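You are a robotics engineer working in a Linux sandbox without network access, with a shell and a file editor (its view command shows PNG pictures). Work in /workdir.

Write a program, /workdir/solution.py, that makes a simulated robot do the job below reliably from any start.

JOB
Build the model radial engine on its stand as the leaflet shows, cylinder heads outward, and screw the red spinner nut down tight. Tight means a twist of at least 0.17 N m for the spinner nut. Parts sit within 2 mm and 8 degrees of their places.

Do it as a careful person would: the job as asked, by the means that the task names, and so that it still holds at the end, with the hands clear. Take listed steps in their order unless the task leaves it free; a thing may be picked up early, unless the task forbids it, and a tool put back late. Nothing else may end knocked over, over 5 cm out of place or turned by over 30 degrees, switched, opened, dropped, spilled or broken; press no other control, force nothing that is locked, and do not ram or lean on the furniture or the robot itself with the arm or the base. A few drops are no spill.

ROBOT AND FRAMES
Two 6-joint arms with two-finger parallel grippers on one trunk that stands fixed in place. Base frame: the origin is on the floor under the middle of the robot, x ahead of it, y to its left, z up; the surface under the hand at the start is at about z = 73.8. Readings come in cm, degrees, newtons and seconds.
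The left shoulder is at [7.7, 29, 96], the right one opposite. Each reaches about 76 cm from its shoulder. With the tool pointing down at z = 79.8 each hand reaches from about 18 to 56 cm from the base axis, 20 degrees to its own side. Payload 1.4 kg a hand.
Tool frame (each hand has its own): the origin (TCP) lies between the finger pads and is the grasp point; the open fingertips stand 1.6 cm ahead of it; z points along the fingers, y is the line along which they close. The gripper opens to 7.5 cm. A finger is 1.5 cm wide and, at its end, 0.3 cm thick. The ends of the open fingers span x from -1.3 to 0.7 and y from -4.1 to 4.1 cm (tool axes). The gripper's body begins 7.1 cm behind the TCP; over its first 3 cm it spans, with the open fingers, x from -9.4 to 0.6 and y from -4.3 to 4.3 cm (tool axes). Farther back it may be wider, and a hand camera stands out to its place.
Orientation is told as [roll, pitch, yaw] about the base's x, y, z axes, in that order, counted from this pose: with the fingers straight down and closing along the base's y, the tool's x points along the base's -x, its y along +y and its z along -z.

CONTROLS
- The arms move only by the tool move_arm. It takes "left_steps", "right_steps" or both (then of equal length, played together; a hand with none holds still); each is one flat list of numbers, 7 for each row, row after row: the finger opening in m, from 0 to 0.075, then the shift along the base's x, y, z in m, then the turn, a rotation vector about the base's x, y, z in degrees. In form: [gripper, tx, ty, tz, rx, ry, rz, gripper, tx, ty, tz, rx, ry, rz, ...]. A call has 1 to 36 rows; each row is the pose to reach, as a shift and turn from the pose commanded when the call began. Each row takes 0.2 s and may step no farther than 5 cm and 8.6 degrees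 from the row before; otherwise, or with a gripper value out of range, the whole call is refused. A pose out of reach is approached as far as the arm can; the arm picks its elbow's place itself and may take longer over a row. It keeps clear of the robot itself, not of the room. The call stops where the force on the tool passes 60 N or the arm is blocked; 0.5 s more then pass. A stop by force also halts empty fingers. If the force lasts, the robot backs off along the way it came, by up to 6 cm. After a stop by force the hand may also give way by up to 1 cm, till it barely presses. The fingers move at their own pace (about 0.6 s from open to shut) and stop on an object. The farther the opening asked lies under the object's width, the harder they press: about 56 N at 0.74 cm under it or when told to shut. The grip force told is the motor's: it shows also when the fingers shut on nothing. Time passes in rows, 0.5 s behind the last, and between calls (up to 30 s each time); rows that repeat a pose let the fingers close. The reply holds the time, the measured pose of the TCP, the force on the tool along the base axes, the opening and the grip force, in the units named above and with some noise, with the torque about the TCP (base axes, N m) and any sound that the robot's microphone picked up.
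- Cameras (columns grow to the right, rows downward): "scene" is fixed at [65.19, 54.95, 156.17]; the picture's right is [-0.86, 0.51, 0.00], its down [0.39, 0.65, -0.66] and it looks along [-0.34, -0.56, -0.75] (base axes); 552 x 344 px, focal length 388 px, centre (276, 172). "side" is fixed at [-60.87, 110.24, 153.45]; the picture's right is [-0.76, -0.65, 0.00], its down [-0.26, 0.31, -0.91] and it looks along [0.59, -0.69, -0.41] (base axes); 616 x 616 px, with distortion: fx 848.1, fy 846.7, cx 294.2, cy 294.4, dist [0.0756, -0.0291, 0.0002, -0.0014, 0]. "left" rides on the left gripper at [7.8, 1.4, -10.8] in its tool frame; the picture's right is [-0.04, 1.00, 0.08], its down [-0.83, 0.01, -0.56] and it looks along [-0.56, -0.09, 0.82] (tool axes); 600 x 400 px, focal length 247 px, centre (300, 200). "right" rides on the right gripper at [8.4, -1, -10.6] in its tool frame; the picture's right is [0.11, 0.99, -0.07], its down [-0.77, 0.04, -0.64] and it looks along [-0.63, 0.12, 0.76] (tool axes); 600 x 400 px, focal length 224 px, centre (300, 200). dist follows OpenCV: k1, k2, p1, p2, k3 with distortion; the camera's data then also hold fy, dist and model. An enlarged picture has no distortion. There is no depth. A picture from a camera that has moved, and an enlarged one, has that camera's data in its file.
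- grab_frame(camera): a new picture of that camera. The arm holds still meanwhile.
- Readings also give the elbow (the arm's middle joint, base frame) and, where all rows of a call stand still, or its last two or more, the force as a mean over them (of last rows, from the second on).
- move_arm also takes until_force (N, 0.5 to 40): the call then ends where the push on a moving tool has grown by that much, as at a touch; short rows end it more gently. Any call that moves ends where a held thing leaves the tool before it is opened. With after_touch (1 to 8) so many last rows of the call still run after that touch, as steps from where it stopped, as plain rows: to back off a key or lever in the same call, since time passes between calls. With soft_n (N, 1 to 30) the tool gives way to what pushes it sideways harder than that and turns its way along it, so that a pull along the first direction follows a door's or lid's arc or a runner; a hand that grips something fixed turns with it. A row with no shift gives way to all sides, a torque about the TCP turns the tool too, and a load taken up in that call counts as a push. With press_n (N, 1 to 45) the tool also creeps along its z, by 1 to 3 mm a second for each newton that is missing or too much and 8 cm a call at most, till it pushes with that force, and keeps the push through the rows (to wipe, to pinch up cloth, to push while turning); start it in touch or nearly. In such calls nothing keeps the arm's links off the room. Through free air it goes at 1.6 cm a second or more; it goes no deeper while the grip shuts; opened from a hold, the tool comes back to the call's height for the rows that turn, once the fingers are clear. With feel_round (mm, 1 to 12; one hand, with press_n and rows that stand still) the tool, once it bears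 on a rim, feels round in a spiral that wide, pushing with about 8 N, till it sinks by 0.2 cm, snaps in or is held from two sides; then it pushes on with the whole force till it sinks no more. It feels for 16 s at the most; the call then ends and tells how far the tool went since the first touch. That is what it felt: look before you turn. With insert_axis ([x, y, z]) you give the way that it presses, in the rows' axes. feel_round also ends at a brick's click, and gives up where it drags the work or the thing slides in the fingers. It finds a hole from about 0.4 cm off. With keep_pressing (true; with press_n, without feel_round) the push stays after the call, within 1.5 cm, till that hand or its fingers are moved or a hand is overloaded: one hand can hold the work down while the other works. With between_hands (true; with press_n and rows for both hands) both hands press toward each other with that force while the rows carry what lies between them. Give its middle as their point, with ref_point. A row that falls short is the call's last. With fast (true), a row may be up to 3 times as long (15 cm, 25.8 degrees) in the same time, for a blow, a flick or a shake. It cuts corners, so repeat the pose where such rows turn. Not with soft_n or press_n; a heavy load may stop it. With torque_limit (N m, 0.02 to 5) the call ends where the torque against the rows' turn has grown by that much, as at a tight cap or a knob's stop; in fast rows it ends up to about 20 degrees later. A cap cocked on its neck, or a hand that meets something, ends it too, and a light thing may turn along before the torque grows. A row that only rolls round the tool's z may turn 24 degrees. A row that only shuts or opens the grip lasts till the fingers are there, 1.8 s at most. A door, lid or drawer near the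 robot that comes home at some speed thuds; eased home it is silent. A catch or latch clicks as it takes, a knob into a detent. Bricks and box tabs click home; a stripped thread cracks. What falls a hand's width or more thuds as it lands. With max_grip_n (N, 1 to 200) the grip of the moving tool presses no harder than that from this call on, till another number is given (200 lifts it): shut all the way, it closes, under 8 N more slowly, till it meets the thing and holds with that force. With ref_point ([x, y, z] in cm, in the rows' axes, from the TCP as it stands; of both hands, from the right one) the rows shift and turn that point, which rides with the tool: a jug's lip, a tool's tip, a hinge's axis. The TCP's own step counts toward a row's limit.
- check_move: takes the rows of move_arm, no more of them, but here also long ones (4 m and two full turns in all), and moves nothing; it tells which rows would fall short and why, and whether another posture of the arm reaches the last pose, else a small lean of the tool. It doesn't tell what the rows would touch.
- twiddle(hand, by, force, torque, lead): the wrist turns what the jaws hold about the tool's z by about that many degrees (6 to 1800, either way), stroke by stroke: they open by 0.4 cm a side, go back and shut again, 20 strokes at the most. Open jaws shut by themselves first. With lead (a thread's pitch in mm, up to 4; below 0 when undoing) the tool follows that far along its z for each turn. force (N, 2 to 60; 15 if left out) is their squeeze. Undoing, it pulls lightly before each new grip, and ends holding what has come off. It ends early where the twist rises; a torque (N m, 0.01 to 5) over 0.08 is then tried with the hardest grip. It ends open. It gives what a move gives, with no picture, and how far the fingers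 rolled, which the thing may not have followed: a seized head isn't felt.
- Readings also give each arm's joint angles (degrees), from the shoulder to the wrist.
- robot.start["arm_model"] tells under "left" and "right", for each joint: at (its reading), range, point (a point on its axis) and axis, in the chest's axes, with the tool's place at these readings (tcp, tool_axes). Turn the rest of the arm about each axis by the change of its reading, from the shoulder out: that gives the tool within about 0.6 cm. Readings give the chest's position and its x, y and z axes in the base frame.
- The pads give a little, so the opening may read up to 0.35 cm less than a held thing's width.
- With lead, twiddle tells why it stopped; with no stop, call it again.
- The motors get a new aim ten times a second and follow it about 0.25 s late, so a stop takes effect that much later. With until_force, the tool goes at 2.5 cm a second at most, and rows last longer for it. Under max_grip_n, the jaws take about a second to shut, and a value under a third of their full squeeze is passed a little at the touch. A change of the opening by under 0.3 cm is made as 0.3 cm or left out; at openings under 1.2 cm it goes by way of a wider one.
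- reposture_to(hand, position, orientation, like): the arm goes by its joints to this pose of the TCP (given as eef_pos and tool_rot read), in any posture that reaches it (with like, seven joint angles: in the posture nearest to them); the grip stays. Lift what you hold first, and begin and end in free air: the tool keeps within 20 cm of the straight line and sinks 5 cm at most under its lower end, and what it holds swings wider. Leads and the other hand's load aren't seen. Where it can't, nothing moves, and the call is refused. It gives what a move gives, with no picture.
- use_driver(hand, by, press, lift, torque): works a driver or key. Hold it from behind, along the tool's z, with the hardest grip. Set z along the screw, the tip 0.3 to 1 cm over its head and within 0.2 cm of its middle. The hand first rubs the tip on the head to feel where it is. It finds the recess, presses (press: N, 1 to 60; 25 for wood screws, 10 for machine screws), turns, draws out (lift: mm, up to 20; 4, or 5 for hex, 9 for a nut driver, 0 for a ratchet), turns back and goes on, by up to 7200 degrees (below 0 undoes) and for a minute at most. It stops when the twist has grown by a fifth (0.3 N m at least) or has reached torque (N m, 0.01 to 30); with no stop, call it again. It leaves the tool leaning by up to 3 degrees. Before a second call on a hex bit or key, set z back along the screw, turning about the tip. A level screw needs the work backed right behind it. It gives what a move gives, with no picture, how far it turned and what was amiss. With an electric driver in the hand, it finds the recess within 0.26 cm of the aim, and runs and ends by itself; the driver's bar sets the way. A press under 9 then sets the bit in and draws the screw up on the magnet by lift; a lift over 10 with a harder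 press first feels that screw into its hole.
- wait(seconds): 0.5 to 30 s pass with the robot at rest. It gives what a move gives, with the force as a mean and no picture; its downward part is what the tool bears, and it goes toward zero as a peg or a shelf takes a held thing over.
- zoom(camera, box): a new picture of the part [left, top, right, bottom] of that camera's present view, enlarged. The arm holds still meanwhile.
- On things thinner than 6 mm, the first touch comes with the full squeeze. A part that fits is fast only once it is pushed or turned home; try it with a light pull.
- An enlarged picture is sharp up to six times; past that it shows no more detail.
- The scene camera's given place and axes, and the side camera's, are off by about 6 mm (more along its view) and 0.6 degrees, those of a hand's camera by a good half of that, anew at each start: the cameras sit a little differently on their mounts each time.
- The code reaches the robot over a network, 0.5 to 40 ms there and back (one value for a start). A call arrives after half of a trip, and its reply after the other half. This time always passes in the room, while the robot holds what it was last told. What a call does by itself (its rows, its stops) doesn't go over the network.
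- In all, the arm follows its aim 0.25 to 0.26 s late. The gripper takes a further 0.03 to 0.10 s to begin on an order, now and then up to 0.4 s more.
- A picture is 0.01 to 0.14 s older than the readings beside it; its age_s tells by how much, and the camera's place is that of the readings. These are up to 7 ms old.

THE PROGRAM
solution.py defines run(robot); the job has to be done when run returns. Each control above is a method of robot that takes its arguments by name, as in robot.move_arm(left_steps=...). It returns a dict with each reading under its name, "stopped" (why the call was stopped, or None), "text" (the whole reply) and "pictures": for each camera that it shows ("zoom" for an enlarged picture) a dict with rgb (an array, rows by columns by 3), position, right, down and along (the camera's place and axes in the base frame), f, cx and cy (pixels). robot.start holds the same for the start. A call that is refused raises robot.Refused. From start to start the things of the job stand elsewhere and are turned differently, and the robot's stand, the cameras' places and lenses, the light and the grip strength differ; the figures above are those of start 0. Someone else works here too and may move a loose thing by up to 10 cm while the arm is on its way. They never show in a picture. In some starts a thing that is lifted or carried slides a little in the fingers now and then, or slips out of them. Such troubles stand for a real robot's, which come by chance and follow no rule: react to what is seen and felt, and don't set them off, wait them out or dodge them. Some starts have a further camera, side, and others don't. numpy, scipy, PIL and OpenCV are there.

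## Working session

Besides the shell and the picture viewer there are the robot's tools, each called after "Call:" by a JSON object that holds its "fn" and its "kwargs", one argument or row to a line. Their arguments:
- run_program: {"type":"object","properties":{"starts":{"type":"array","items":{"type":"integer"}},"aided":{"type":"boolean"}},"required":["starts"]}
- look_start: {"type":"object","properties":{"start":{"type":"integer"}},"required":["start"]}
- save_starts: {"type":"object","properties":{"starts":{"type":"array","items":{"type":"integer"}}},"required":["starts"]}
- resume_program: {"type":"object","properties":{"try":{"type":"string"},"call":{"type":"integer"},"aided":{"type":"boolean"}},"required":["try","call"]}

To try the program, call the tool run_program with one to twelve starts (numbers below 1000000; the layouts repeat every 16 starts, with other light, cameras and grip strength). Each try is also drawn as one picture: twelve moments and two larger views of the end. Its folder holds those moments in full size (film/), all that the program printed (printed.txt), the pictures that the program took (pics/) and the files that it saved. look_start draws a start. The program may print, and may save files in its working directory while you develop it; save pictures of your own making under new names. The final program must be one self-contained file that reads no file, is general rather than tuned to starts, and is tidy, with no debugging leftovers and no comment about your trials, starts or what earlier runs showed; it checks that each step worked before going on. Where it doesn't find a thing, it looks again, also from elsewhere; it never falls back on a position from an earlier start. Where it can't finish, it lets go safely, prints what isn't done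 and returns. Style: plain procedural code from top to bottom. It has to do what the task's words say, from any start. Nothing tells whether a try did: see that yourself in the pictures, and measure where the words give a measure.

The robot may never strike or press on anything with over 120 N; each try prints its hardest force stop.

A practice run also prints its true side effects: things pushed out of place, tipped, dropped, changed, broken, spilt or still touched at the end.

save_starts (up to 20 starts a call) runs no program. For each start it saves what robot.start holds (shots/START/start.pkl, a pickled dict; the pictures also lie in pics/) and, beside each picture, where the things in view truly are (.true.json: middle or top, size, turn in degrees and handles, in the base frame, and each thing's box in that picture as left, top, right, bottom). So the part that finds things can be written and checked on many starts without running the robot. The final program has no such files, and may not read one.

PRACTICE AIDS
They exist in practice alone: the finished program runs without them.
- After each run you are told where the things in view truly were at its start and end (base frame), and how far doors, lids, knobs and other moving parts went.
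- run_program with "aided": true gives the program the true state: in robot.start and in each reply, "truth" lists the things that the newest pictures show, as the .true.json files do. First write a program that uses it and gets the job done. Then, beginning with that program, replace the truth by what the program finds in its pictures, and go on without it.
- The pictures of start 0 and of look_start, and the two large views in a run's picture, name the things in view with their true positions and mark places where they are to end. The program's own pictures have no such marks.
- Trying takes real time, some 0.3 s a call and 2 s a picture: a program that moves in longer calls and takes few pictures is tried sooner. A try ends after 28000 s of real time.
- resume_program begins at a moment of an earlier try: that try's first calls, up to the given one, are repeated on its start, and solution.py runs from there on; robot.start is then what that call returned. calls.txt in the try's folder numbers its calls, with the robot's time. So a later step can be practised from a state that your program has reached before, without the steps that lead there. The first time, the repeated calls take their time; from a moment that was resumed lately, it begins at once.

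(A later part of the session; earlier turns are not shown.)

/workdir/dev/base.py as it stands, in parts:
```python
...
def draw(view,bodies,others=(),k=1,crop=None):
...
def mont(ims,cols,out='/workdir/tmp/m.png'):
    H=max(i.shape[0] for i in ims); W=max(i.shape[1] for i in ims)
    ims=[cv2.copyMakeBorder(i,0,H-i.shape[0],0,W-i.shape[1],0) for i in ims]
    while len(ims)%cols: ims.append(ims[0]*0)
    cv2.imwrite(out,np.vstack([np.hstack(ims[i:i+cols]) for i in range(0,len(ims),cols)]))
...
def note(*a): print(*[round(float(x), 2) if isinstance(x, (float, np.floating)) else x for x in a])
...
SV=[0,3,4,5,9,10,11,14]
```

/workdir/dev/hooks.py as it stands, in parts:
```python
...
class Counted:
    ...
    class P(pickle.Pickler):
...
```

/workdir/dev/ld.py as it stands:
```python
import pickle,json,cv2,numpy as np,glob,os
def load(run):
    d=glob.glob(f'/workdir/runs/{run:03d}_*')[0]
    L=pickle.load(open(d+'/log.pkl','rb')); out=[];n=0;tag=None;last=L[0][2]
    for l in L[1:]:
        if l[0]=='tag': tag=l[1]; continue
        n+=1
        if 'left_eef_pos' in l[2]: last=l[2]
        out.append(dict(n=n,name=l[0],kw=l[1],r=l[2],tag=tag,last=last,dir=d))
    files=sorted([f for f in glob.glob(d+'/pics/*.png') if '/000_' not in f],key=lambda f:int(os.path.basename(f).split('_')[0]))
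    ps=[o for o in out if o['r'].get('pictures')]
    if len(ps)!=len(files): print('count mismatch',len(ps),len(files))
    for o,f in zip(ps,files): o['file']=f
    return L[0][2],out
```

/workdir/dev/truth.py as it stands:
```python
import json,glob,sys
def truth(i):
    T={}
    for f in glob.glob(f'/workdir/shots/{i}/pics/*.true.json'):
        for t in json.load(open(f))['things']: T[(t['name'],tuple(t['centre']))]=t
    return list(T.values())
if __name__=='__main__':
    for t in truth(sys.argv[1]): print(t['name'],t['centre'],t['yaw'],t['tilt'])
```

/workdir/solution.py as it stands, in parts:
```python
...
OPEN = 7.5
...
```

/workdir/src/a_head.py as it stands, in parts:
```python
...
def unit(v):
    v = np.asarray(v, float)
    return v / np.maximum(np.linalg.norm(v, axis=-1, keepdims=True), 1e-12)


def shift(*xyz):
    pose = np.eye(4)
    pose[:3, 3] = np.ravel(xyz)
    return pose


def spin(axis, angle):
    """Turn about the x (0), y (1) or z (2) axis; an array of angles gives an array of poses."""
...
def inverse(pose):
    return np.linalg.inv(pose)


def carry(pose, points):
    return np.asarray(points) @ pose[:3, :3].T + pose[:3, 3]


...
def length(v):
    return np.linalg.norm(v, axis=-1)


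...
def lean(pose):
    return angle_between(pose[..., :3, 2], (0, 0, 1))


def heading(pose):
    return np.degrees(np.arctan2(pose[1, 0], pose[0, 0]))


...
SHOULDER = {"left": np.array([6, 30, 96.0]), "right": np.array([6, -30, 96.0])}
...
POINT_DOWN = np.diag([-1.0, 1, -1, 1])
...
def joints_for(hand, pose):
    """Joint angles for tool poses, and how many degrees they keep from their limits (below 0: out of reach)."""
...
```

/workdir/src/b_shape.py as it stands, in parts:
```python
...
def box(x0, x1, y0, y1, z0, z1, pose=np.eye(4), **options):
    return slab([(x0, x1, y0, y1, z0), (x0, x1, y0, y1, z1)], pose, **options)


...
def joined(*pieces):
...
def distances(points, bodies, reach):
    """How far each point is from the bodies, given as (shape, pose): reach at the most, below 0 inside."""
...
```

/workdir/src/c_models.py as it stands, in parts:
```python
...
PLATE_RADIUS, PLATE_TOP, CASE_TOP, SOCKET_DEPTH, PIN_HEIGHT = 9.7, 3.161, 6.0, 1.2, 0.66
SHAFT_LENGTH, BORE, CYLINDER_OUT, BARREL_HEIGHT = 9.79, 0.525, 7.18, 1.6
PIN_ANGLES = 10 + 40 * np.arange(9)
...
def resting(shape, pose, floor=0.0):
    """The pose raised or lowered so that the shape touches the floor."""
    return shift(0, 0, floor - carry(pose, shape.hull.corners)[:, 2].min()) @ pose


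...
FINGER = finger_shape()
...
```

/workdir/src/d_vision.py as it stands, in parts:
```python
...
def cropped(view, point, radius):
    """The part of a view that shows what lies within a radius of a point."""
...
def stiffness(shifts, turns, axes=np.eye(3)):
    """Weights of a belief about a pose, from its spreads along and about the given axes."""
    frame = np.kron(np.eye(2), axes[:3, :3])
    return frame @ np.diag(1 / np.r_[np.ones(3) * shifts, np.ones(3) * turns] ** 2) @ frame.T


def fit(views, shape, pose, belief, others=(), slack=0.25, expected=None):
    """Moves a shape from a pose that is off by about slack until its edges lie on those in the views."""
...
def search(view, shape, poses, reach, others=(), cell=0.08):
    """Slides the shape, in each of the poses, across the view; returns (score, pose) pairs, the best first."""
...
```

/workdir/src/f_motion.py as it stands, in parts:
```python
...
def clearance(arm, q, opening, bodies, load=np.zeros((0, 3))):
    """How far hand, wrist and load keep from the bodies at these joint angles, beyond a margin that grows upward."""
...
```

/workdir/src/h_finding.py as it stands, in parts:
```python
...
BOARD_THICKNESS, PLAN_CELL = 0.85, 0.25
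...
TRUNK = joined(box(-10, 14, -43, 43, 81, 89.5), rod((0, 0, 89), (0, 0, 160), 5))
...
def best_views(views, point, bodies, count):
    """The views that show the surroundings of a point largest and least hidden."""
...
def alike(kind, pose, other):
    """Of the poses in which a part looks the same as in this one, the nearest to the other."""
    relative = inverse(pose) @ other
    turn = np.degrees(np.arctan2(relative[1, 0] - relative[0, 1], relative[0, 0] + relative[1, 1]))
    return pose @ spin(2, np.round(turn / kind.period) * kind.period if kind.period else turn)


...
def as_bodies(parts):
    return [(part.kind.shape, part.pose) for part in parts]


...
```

```bash
cd /workdir && cat > src/j_planning.py <<'E'


# ---------------------------------------------------------------- planning how to take a part and where to put it

PLAY, HOVER = 1.1, 5.0
STACK = {"crankshaft": 4.8, "brass gear": 6.0, "ignition ring": 6.0, "gear cover": 7.3, "steel gear": 8.7,
         "nose case": 9.8, "spacer": 11.2, "propeller": 12.3, "spinner nut": 13.7}
ANY_PITCH, STEEP = np.arange(-180, 180, 7.5), np.arange(-45, 61, 7.5)
# Each hold: the point between the pads, how far the tips reach past it, the width, yaws, rolls, pitches, and a cost.
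HOLDS = {
    "crankshaft": [((0, 0, 4.0), 0.9, 0.99, range(0, 90, 15), [0], ANY_PITCH, 0),
                   ((0, 0, 6.0), 0.9, 0.99, range(0, 90, 15), [0], ANY_PITCH, 1.5)],
    "cylinder": [((1.2, 0, BARREL_HEIGHT), 0.9, 2.78, (0, 180), (-8, 0, 8), STEEP, 0),
                 ((1.2, 0, BARREL_HEIGHT), 0.5, 2.78, (0, 180), (-27, -21, -15, 15, 21, 27), STEEP, 0.5),
                 ((0, 0, 1.7), 0.7, 5.4, (90, 270), [0], ANY_PITCH, 2)],
    "brass gear": [((0, 0, 0.85), 0.55, 5.82, [0], [0], STEEP, 0)],
    "ignition ring": [((0, side * 3.5, 1.05), 0.55, 0.99, [0], [0], STEEP, 0) for side in (1, -1)],
    "gear cover": [((0, 0, 0.7), 0.45, 5.4, [0], [0], ANY_PITCH, 0)],
    "steel gear": [((0, 0, 0.8), 0.55, 3.4, [0], [0], ANY_PITCH, 0)],
    "nose case": [((0, 0, 0.7), 0.45, 4.0, [0], [0], ANY_PITCH, 0)],
    "spacer": [((0, 0, 0.8), 0.55, 2.2, [0], [0], ANY_PITCH, 0)],
    "propeller": [((0, 0, 0.85), 0.55, 2.8, (0, 180), [0], STEEP, 0),
                  ((0, 0, 0.85), 0.55, 2.8, (-20, 20, 160, 200), [0], STEEP, 0.5)],
    "spinner nut": [((0, 0, 0.75), 0.5, 2.61, [0], [0], ANY_PITCH, 0)]}


def grasps_for(w, kind):
    """The ways to hold a part, each with the tool's pose in the part's frame."""
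    grasps = []
    for point, past, width, yaws, rolls, pitches, cost in HOLDS[kind.name]:
        for yaw, roll, pitch in product(yaws, rolls, pitches):
            tool = spin(1, -pitch) @ POINT_DOWN @ shift(0, 0, past - 1.6)
            excess = max(0, -carry(tool, FINGER.solids[1].corners)[:, 2].min() - past) * (abs(pitch) < 61)
            tool = shift(np.multiply(point, w.scale)) @ spin(0, roll) @ spin(2, yaw) @ shift(0, 0, excess) @ tool
            grasps.append(Record(tool=tool, width=width * w.scale, opening=min(OPEN, width * w.scale + PLAY), cost=cost))
    return grasps


def obstacles(w, without=None):
    return w.furniture + as_bodies(part for part in w.built + w.loose if part is not without)


def seats_for(w, kind):
    """Where a part is to end. above: how high it has to come in; short: how far above its seat it is let go."""
    tip = (STACK["crankshaft"] + SHAFT_LENGTH) * w.scale
    if kind.name == "cylinder":
        poses = w.stand @ spin(2, PIN_ANGLES) @ shift(CYLINDER_OUT * w.scale, 0, PLATE_TOP * w.scale)
        free = [pose for pose in poses if all(length(pose[:3, 3] - part.pose[:3, 3]) > 2 for part in w.built)]
        poses = [max(free, key=lambda pose: min(length(pose[:3, 3] - shoulder) for shoulder in SHOULDER.values()))]
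        above = PIN_HEIGHT * w.scale
    else:
        turns = np.arange(0, 180 if kind.name == "propeller" else 1, 20)
        poses = w.stand @ spin(2, turns) @ shift(0, 0, STACK[kind.name] * w.scale)
        above = SOCKET_DEPTH * w.scale if kind.name == "crankshaft" else tip - STACK[kind.name] * w.scale
    short = 0.95 * w.scale * (kind.name == "ignition ring")
    return [Record(pose=pose, above=above, short=short, cost=0.3 * (k > 0), part=None, seat=True)
            for k, pose in enumerate(poses)]


def spare_places(w, parts):
    """Free places on the board where a part can be put down and taken anew."""
    kind = parts[0].kind
    grid = np.array(list(product(np.arange(w.edges[0] + 4, w.edges[1] - 4), np.arange(w.edges[2] + 4, w.edges[3] - 4))))
    points = carry(w.board, np.c_[grid, np.zeros(len(grid))])
    bodies = [(w.stand_shape, w.stand @ shift(0, 0, -2))] + as_bodies(part for part in w.loose if [id(part)] != [*map(id, parts)])
    free = distances(points + (0, 0, 0.8), bodies, 7)
    spots = {np.argmin(length(points[:, :2] - wish) - 5 * free) for wish in product((30, 40), range(-30, 31, 15))}
    fallen = max(lean(part.pose) for part in parts) > 30
    rests = kind.rests + [resting(kind.shape, spin(0, angle)) for angle in (-14, 14)] if fallen else kind.rests[:1]
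    return [Record(pose=shift(points[k]) @ spin(2, turn) @ rest, above=HOVER - 1.5, short=0.0, part=None, seat=False,
                   cost=0.4 * (7 - free[k]) + 2 * (lean(rest) > 1))
            for k, rest in product(spots, rests)
            for turn in range(0, 360 if lean(rest) > 1 else max(1, kind.period), 30)]


def way_out(tool):
    """The direction nearest to straight up in which open fingers slide off a part."""
    return unit((0, 0, 1) - tool[..., :3, 1] * tool[..., 2:3, 1])


def raised(tool, step):
    out = tool.copy()
    out[..., :3, 3] += step
    return out


def reach_cost(hand, tools, place):
    """Prefers postures away from the joints' limits and a tool that points down."""
    stops = [tools, raised(tools, (0, 0, place.above + 1.5)), raised(tools, HOVER * way_out(tools))]
    room = joints_for(hand, np.array(stops))[1].min(0)
    slant = 180 - lean(tools)
    return np.where((room > 2.5) & (slant < 95), 40 / np.maximum(room, 1) ** 1.5 + (slant / 35) ** 2, np.inf)


def crowding_cost(w, arm, kind, grasp, tool, place):
    """Prefers grasps that leave room around the hand; infinite where hand or part would touch something."""
    tool = raised(tool, (0, 0, place.short))
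    pose = tool @ inverse(grasp.tool)
    bodies = obstacles(w, place.part)
    stops = [raised(tool, height * way_out(tool)) for height in (0, 0.7, 2.5, HOVER, max(HOVER, place.above))]
    free = clearance(arm, joints_for(arm.hand, np.array(stops))[0], grasp.opening, bodies + [(kind.shape, pose)])
    if free.min() < 0:
        return np.inf
    least = free[1:].min()
    if not place.seat and place.part is None:
        least = min(least, distances(carry(pose, kind.skin), bodies[1:], 2).min() - 0.8)
    return 12 * max(0.0, 0.45 - least) if least >= 0 else np.inf


def cheapest_route(costs, places):
    """The legs (from, grasp, to) of the cheapest way to a seat, given the cost of each grasp at each place."""
    extra = np.array([place.cost for place in places])
    lying, seat = np.array([(place.part is not None, place.seat) for place in places]).T
    reached, steps, best, route = np.where(lying, extra, np.inf), [], np.inf, None
    for _ in range(4):
        taking = reached[:, None] + costs
        putting = taking.min(0) + costs
        steps.append((taking.argmin(0), putting.argmin(1)))
        reached = np.where(lying, np.inf, putting.min(1) + extra + 3)
        end = np.where(seat, reached, np.inf).argmin()
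        if seat[end] and reached[end] < best:
            best, route = reached[end], []
            for origins, grasps in steps[::-1]:
                route.insert(0, (origins[grasps[end]], grasps[end], end))
                end = route[0][0]
        reached[seat] = np.inf
    return route


def plan(w, parts):
    """The next leg on the best way to bring one of these like parts to its seat, directly or by way of the board."""
    kind = parts[0].kind
    places = [Record(pose=part.pose, above=HOVER - 1.5, short=0.0, cost=0.0, part=part, seat=False) for part in parts]
    places += seats_for(w, kind) + spare_places(w, parts)
    grasps = grasps_for(w, kind)
    tools = spin(2, np.arange(0, 360, kind.period or 15))[:, None] @ np.array([grasp.tool for grasp in grasps])
    choices = list(product(w.arms.values(), grasps))
    costs = np.array([np.hstack([reach_cost(hand, place.pose @ tools, place) for hand in w.arms]) for place in places])
    costs += [grasp.cost for _, grasp in choices]
    least, checked = costs.min(1), set()
    while route := cheapest_route(least, places):
        ends = [(place, costs[place, :, choice].argmin(), choice) for start, choice, end in route for place in (start, end)]
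        if checked.issuperset(ends):
            (start, start_turn, choice), (end, end_turn, _) = ends[:2]
            arm, grasp = choices[choice]
            note("plan", kind.name, len(checked), [(choices[c][0].hand[0], round(float(costs[p, t, c]), 1), int(180 - lean(places[p].pose @ tools[t, c % len(grasps)]))) for p, t, c in ends])  #dev
            return Record(arm=arm, grasp=grasp, part=places[start].part, place=places[end],
                          take=places[start].pose @ tools[start_turn, choice % len(grasps)],
                          put=places[end].pose @ tools[end_turn, choice % len(grasps)])
        for place, turn, choice in sorted(set(ends) - checked):
            checked.add((place, turn, choice))
            arm, grasp = choices[choice]
            cost = crowding_cost(w, arm, kind, grasp, places[place].pose @ tools[turn, choice % len(grasps)], places[place])
            costs[place, turn, choice] += cost
            least[place, choice] = costs[place, :, choice].min()
            if cost > 1:
                break
    return None
E
cat >> src/h_finding.py <<'E'


def settled(w, kind, pose):
    """A measured pose put down on the board or the table, whichever is nearer, and upright where it nearly is."""
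    if lean(pose) < 7:
        pose = alike(kind, shift(pose[:3, 3]) @ spin(2, heading(pose)), pose)
    levels = [resting(kind.shape, pose, w.stand[2, 3] - below) for below in (0, BOARD_THICKNESS)]
    return min(levels, key=lambda level: abs(level[2, 3] - pose[2, 3]))


def furnish(w):
    """Lists what the arms keep clear of besides the parts; the table with the board comes first."""
    table = joined(box(*w.edges, -2, 0), box(w.edges[0] - 6, 60, -90, 90, -12, -BOARD_THICKNESS))
    w.furniture = [(table, w.board), (TRUNK, np.eye(4)), (w.stand_shape, w.stand), w.leaflet]
E
cat > tmp/t11.py <<'E'
exec(open('/workdir/dev/base.py').read())
cv2.setNumThreads(1)
L=[]; note=lambda *a:L.append(a)
for i in map(int,sys.argv[1:]):
    w=pickle.load(open(f'data/w{i}.pkl','rb')); furnish(w); t=time.time(); out=[]
    for p in w.loose: p.pose=settled(w,p.kind,p.pose)
    for kind in w.kinds.values():
        n=0
        while (P:=[p for p in w.loose if p.kind is kind]):
            leg=plan(w,P); n+=1
            if leg is None or n>6: 
                out.append(f'**{kind.name} FAIL**'); leg=Record(part=P[0],place=seats_for(w,kind)[0])
            elif n==1: out.append(kind.name[:3]+f'[{L[-1][2]}]'+' '.join(f'{h}{c}/{t}' for h,c,t in L[-1][3]))
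            leg.part.pose=leg.place.pose
            if leg.place.seat: w.loose=[p for p in w.loose if p is not leg.part]; w.built.append(leg.part); n=0
    print(i,w.stand[:2,3].round(),f'{time.time()-t:.0f}s','; '.join(out))
E
export OMP_NUM_THREADS=1 OPENBLAS_NUM_THREADS=1; timeout 550 python3 tmp/t11.py 0 > tmp/o1.txt 2>&1 & timeout 550 python3 tmp/t11.py 10 > tmp/o2.txt 2>&1; wait; cat tmp/o1.txt tmp/o2.txt | cut -c1-1200
```

```text
0 [48. -1.] 2s cra[2]l0.5/22 l1.0/22; cyl[2]r0.9/30 r1.4/30; cyl[6]l1.3/38 l1.8/38; cyl[2]l0.3/16 l1.2/16; cyl[16]r0.3/14 r1.0/15; cyl[2]l0.2/7 l1.3/7; cyl[10]r0.3/14 r0.4/14; cyl[18]l1.1/14 l0.4/14; cyl[8]r0.3/14 r0.4/14; cyl[2]r0.6/14 r0.3/14; bra[2]r0.3/11 r1.0/22; ign[36]r1.0/22 r1.2/22; gea[5]r0.6/19 r1.0/29; ste[2]r0.5/22 r1.0/22; nos[2]r0.6/22 r1.0/22; spa[2]l0.9/30 l1.0/29; pro[2]l0.8/30 l1.1/29; spi[2]r0.6/22 r1.3/22
10 [49. -2.] 33s cra[4]l1.0/30 l1.1/29; cyl[4]l0.9/30 l2.0/30; cyl[2]r1.0/30 r1.3/30; cyl[8]l0.6/7 l0.6/7; cyl[20]r0.6/23 r1.7/23; cyl[6]l0.3/14 l0.5/14; cyl[4]r0.6/14 r0.5/14; cyl[6]l0.3/14 l0.4/14; cyl[21]l2.6/30 l1.6/30; cyl[2590]l2.4/15 l2.3/14 r3.8/45 r2.9/30 r0.3/14 r0.3/14; bra[2]r0.6/22 r1.1/22; ign[22]r0.6/22 r1.0/22; gea[2]r0.6/22 r1.0/22; ste[7]r0.5/22 r1.1/22; nos[2]r0.6/22 r1.0/22; spa[2]l0.8/30 l1.2/29; pro[2]l1.0/30 l1.3/29; spi[2]r0.8/30 r1.1/29
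```

```bash
cd /workdir && export OMP_NUM_THREADS=1 OPENBLAS_NUM_THREADS=1; timeout 550 python3 tmp/t11.py 1 3 4 > tmp/o1.txt 2>&1 & timeout 550 python3 tmp/t11.py 5 9 11 14 > tmp/o2.txt 2>&1; wait; cat tmp/o1.txt tmp/o2.txt | cut -c1-900; python3 -c "
import sys; sys.path.insert(0,'dev')
from truth import truth
print([(i,[t for t in truth(i) if 'stand' in t['name']][0]['centre'][:2]) for i in range(16)])"
```

```text
1 [ 42. -10.] 3s cra[5]l0.8/30 l1.2/29; cyl[10]r0.6/23 r0.8/23; cyl[10]r1.0/23 r0.7/23; cyl[13]l0.4/14 l0.7/14; cyl[4]r0.4/10 r0.6/10; cyl[28]r0.3/14 r0.7/14; cyl[10]r0.5/14 r0.4/15; cyl[26]l0.8/14 l0.4/14; cyl[80]r0.4/9 r0.4/16 r0.4/14 r0.3/14; cyl[7]l1.4/16 l0.4/16 l0.3/10 l0.5/10; bra[4]r0.2/7 r0.6/7; ign[169]r0.6/22 r0.8/22; gea[8]r0.3/16 r0.4/14; ste[2]r0.2/7 r0.6/7; nos[2]r0.3/14 r0.4/14; spa[3]l0.9/30 l1.4/29; pro[6]l1.0/30 l1.5/29; spi[2]r0.4/14 r0.5/14
3 [ 46. -23.] 3s cra[2]l2.4/52 l3.1/52; cyl[6]r0.6/16 r0.6/16; cyl[6]r1.7/22 r1.3/22; cyl[2]r2.4/33 r1.7/33; cyl[55]l1.7/33 l2.5/33; cyl[26]r0.3/14 r0.9/15; cyl[11]r0.3/14 r0.4/14; cyl[43]r2.3/33 r1.6/33; cyl[63]r0.6/23 r1.4/38 r0.4/14 r0.3/14; cyl[17]l1.6/38 l1.3/38 r0.3/14 r0.3/14; bra[2]r0.7/22 r0.6/22; ign[166]r0.6/22 r0.7/22; gea[2]r0.2/7 r0.5/7; ste[2]r0.2/7 r0.5/7; nos[2]r0.2/7 r0.5/7; spa[4]l0.3/0 l0.3/0 r0.3/14 r0.4/14; pro[2]r1.3/30 r0.8/29; spi[2]r0.3/14 r0.5/14
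4 [45.  2.] 2s cra[2]l0.3/14 l0.6/14; cyl[2]r0.7/23 r0.9/23; cyl[2]l0.6/16 l1.1/16; cyl[8]r0.5/10 r0.4/10; cyl[22]l0.3/14 l1.0/15; cyl[11]r0.4/14 r0.3/14; cyl[12]l0.3/14 l0.4/15; cyl[27]r0.5/14 r0.3/14; cyl[14]l0.4/14 l0.3/14; cyl[2]r1.0/23 r1.0/23; bra[2]r0.5/22 r0.9/22; ign[36]r0.6/22 r0.8/22; gea[37]l0.4/18 l1.1/30; ste[2]r0.5/22 r0.9/22; nos[2]r0.6/22 r0.8/22; spa[2]l0.3/14 l0.8/15; pro[2]l0.5/22 l0.8/22; spi[2]r0.8/22 r1.1/22
5 [ 56. -10.] 2s cra[2]l1.8/45 l2.6/44; cyl[8]r1.3/38 r2.6/38; cyl[8]r1.5/33 r2.4/33; cyl[2]r1.8/38 r1.8/38; cyl[13]l1.2/30 l1.6/30; cyl[30]r1.7/22 r1.3/22; cyl[20]r1.1/32 r0.7/23; cyl[8]l0.2/7 l0.4/7 r0.3/14 r0.8/14; cyl[2]l1.0/30 l1.2/30; cyl[8]l1.8/30 l0.9/30 r0.3/14 r0.4/14; bra[2]r0.9/30 r1.2/29; ign[18]r0.6/22 r1.7/22; gea[2]r2.5/45 r1.8/44; ste[2]r0.8/30 r1.2/29; nos[2]r0.8/30 r1.2/29; spa[2]l1.8/45 l3.2/44; pro[8]l2.0/45 l3.9/44; **spinner nut FAIL**
9 [ 52. -21.] 2s cra[11]l1.1/30 l0.8/30 r0.3/14 r0.5/14; cyl[2]r1.1/30 r1.0/30; cyl[2]r0.7/23 r0.9/23; cyl[2]r1.2/16 r0.7/16; cyl[18]r0.2/6 r0.3/7 r0.2/10 r0.6/10; cyl[14]r0.3/14 r0.7/14; cyl[2]r0.9/14 r0.5/14; cyl[4]r0.9/23 r0.6/23; cyl[6]r2.0/26 r1.3/26; cyl[47]l2.3/25 l1.5/25 r0.3/14 r0.3/14; bra[2]r1.4/30 r0.9/29; ign[27]r2.0/33 r2.0/44; gea[2]r0.3/14 r0.6/14; ste[2]r0.3/14 r0.6/14; nos[2]r0.2/7 r0.8/7; spa[2]r1.6/37 r1.2/37; pro[2]r2.0/37 r1.2/37; spi[2]r0.6/22 r0.7/22
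11 [56.  3.] 2s cra[2]l1.3/37 l1.5/37; cyl[19]r2.3/42 r3.1/42; cyl[65]r0.3/7 r0.2/7 l2.2/36 l3.2/36; cyl[21]l0.2/7 l0.6/7 r1.3/22 r1.9/22; cyl[35]l1.5/30 l3.4/30; cyl[2]r1.0/30 r1.3/29; cyl[7]l0.6/23 l0.9/23; cyl[6]l0.6/23 l1.1/23; cyl[2]l1.2/30 l1.0/30; cyl[7]r1.8/30 r2.0/30; bra[2]l1.3/37 l1.5/37; ign[45]r1.8/37 r2.4/37; gea[2]l1.4/37 l1.5/37; ste[2]r1.3/37 r2.1/37; nos[2]r1.2/37 r2.1/37; spa[2]l1.2/37 l1.5/37; pro[2]l1.9/37 l2.3/37; spi[2]r1.7/44 r2.0/44
14 [40. -4.] 3s cra[2]l0.3/7 l0.7/7; cyl[3]l0.4/16 l0.7/16; cyl[2]r0.2/10 r0.4/10; cyl[18]l0.4/10 l0.4/10; cyl[14]r0.2/7 r0.3/7; cyl[10]l0.3/14 l0.3/14; cyl[20]r0.3/14 r0.4/14; cyl[20]r0.4/14 r0.3/14; cyl[88]r1.2/20 r1.3/38; cyl[105]l1.8/30 l1.1/30; bra[2]l0.3/14 l1.1/14; ign[197]r0.6/22 r0.9/22; gea[5]r0.2/7 r0.7/7; ste[2]r0.2/7 r0.6/7; nos[8]r0.4/7 r0.7/7; spa[2]l0.5/22 l0.7/22; pro[2]l0.8/22 l0.7/22; spi[2]r0.3/14 r0.5/14
[(0, [47.3, -0.6]), (1, [41.8, -10.1]), (2, [42.1, -8.2]), (3, [46.5, -21.2]), (4, [44.9, 2.7]), (5, [56.4, -10.2]), (6, [56.4, -0.1]), (7, [40.9, -5.0]), (8, [47.2, -5.2]), (9, [51.4, -20.6]), (10, [48.7, -2.1]), (11, [56.6, 2.4]), (12, [47.1, 0.8]), (13, [49.1, -10.7]), (14, [39.4, -3.7]), (15, [52.5, 1.8])]
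```

```bash
cd /workdir && cat > tmp/t12.py <<'E'
exec(open('/workdir/dev/base.py').read())
w=pickle.load(open(f'data/w5.pkl','rb')); furnish(w)
for p in w.loose: p.pose=settled(w,p.kind,p.pose)
p=[p for p in w.loose if p.kind.name=='spinner nut'][0]; w.loose=[p]; print(p.pose[:3,3],w.stand[2,3],carry(inverse(w.board),p.pose[:3,3]),np.array(w.edges),carry(inverse(w.board),w.leaflet[1][:3,3]))
pl=Record(pose=p.pose,above=3.5,short=0,part=p,seat=False)
for g in grasps_for(w,p.kind):
  for h,arm in w.arms.items():
    T=p.pose@spin(2,np.arange(0,360,15))@g.tool; c=reach_cost(h,T,pl)
    if np.isfinite(c).any():
        k=c.argmin(); q,room=joints_for(h,T[k]); print(h,180-lean(T[k]),np.isfinite(c).sum(),room,[round(float(clearance(arm,q,g.opening,[b])[0]),2) for b in obstacles(w)])
E
python3 tmp/t12.py
```

```text
[ 64.879 -29.933  72.773] 73.6232108157715 [ 10.454 -19.617  -0.85 ] [-19.4  10.4 -35.   39.8] [11.938  5.694  0.024]
right 59.999999999999986 1 6.869677652623679 [-4.19, 2.0, 2.0, 2.0, 0.45]
right 52.499999999999986 1 8.35690010662153 [-3.24, 2.0, 2.0, 2.0, 0.45]
right 45.0 2 7.14881288459808 [-2.08, 2.0, 2.0, 2.0, 0.45]
right 37.5 2 5.471557122637327 [-1.45, 2.0, 2.0, 2.0, 0.45]
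right 30.0 2 4.759509953496504 [-0.68, 2.0, -0.73, 1.22, 0.45]
right 22.5 1 3.94510565616349 [-0.68, 2.0, -0.47, 1.25, 0.45]
right 30.0 6 15.57654910582065 [-0.63, 2.0, 2.0, 1.69, 0.45]
right 37.5 7 28.50881022901808 [-0.57, 2.0, 2.0, 2.0, 0.45]
right 45.0 9 39.63370917699607 [-0.48, 2.0, 2.0, 2.0, 0.45]
right 52.499999999999986 9 48.76427539995263 [-1.44, 2.0, 2.0, 2.0, 0.45]
right 59.999999999999986 9 53.27899888945023 [-2.74, 2.0, 2.0, 2.0, 0.45]
right 67.5 9 50.046027850206436 [-5.11, 2.0, 2.0, 2.0, 0.45]
right 74.99999999999999 9 35.172940308105964 [-6.25, 2.0, 2.0, 2.0, 0.46]
right 82.49999999999999 9 29.684834251170898 [-6.25, 2.0, -1.16, 1.47, 0.46]
right 89.99999999999999 6 15.26890669811148 [-5.98, 2.0, 2.0, 2.0, 0.46]
```

```bash
cd /workdir && cat > tmp/t10.py <<'E'
exec(open('/workdir/dev/base.py').read())
ims=[]
for i,n in ((5,'spinner nut'),(5,'nose case')):
    d=pickle.load(open(f'data/s{i}.pkl','rb')); w=pickle.load(open(f'data/w{i}.pkl','rb')); pan=d['pan']; fixed=[(w.stand_shape,w.stand),w.leaflet]
    m=[p for p in w.loose if p.kind.name==n][-1]; k=m.kind; p=m.pose[:3,3]; print(i,n,carry(inverse(w.board),p),np.array(w.edges))
    for v in (best_views(pan,p,fixed,5)*3)[:5]:
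        r=fit([v],k.shape,search(v,k.shape,[m.pose],.9,fixed)[0][1],stiffness((1,1,.4),8),fixed,.1)
        c=cropped(v,p,7); c.name=f'{i} {r.support:.2f} z {r.pose[2,3]-w.stand[2,3]:.2f} tilt {lean(r.pose):.0f}'
        ims.append(draw(c,[(k.shape,r.pose),(joined(box(*w.edges,-.85,0)),w.board)],k=2,crop=(270,270))[:270,:270])
mont(ims,5)
for i in SV+[1]:
    w=pickle.load(open(f'data/w{i}.pkl','rb')); print(i,' '.join(f"{p.kind.name[:2]}{carry(p.pose,p.kind.shape.hull.corners)[:,2].min()-w.stand[2,3] if lean(p.pose)>7 else p.pose[2,3]-w.stand[2,3]:.1f}"+(f'/{lean(p.pose):.0f}' if lean(p.pose)>4 else '') for p in w.loose))
E
rm tmp/m.png; python3 tmp/t10.py
```

```text
5 spinner nut [ 10.454 -19.617  -0.611] [-19.4  10.4 -35.   39.8]
5 nose case [-12.753 -39.016  -0.35 ] [-19.4  10.4 -35.   39.8]
0 cy-0.1 cy-0.1 cy-0.1 cy0.3 cy-0.0 cy0.2 cy0.1 cy0.3 cy-0.1 pr-0.0 cr-0.1 ig-0.2 br-0.6/12 ge-0.7/17 no0.3 sp0.0 st-0.3 sp0.2
3 cy0.1 cy-0.2 cy0.3 cy0.2 cy-0.4/16 cy0.2 cy0.3 cy0.2 cy0.2 pr0.1 cr-0.1 ig0.1 br0.0 ge0.3 no0.1 sp-0.9/4 st0.0 sp-0.1
4 cy0.2 cy-0.0 cy0.4 cy-0.4 cy0.1 cy0.4 cy0.3 cy0.2 cy0.0 pr0.0 cr0.1 ig0.1 br0.3 ge-0.5/12 no0.4 sp0.0/6 st-0.6 sp0.0
5 cy0.2 cy0.3 cy0.0 cy-0.1 cy0.2 cy0.1 cy-0.4/16 cy0.3 cy0.2 pr0.2 cr-0.2 ig0.2 br0.3 ge0.3 no-0.3 sp-0.6/4 st0.2 sp-0.0
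9 cy0.1 cy0.1 cy0.0 cy0.2 cy0.2 cy0.3 cy-0.6/14 cy0.1 cy0.2 pr0.2 cr-0.3 ig-0.8/11 br0.1 ge0.2 no0.2 sp-0.1/4 st-0.1 sp-0.1
10 cy0.1 cy0.1 cy0.3 cy0.2 cy-0.1 cy0.1 cy0.3 cy-0.6/105 cy0.3 pr0.1 cr-0.3 ig0.2 br0.2 ge0.3 no0.2 sp0.2 st-0.8 sp-0.2
11 cy0.0 cy0.3 cy0.2 cy0.1 cy0.3 cy0.1 cy0.1 cy0.1 cy0.0 pr0.2 cr-0.5 ig0.2 br0.3 ge0.5 no0.1 sp0.1/5 sp-0.1 st0.3
14 cy-0.3 cy0.1 cy0.2 cy0.2 cy0.2 cy0.3 cy-0.6 cy0.2 cy-0.7/18 pr0.2 cr-0.2 ig0.1 ge0.3 no0.1 sp-0.2/5 st0.1 sp-0.2 br0.2
1 cy0.2 cy0.2 cy0.1 cy-0.0 cy0.1 cy-0.7/7 cy0.2 cy0.3 cy0.3 pr0.2 cr-0.1 ig0.1 br0.3 ge-0.5/12 no0.1 sp-0.1/5 sp-0.1 st0.2
```

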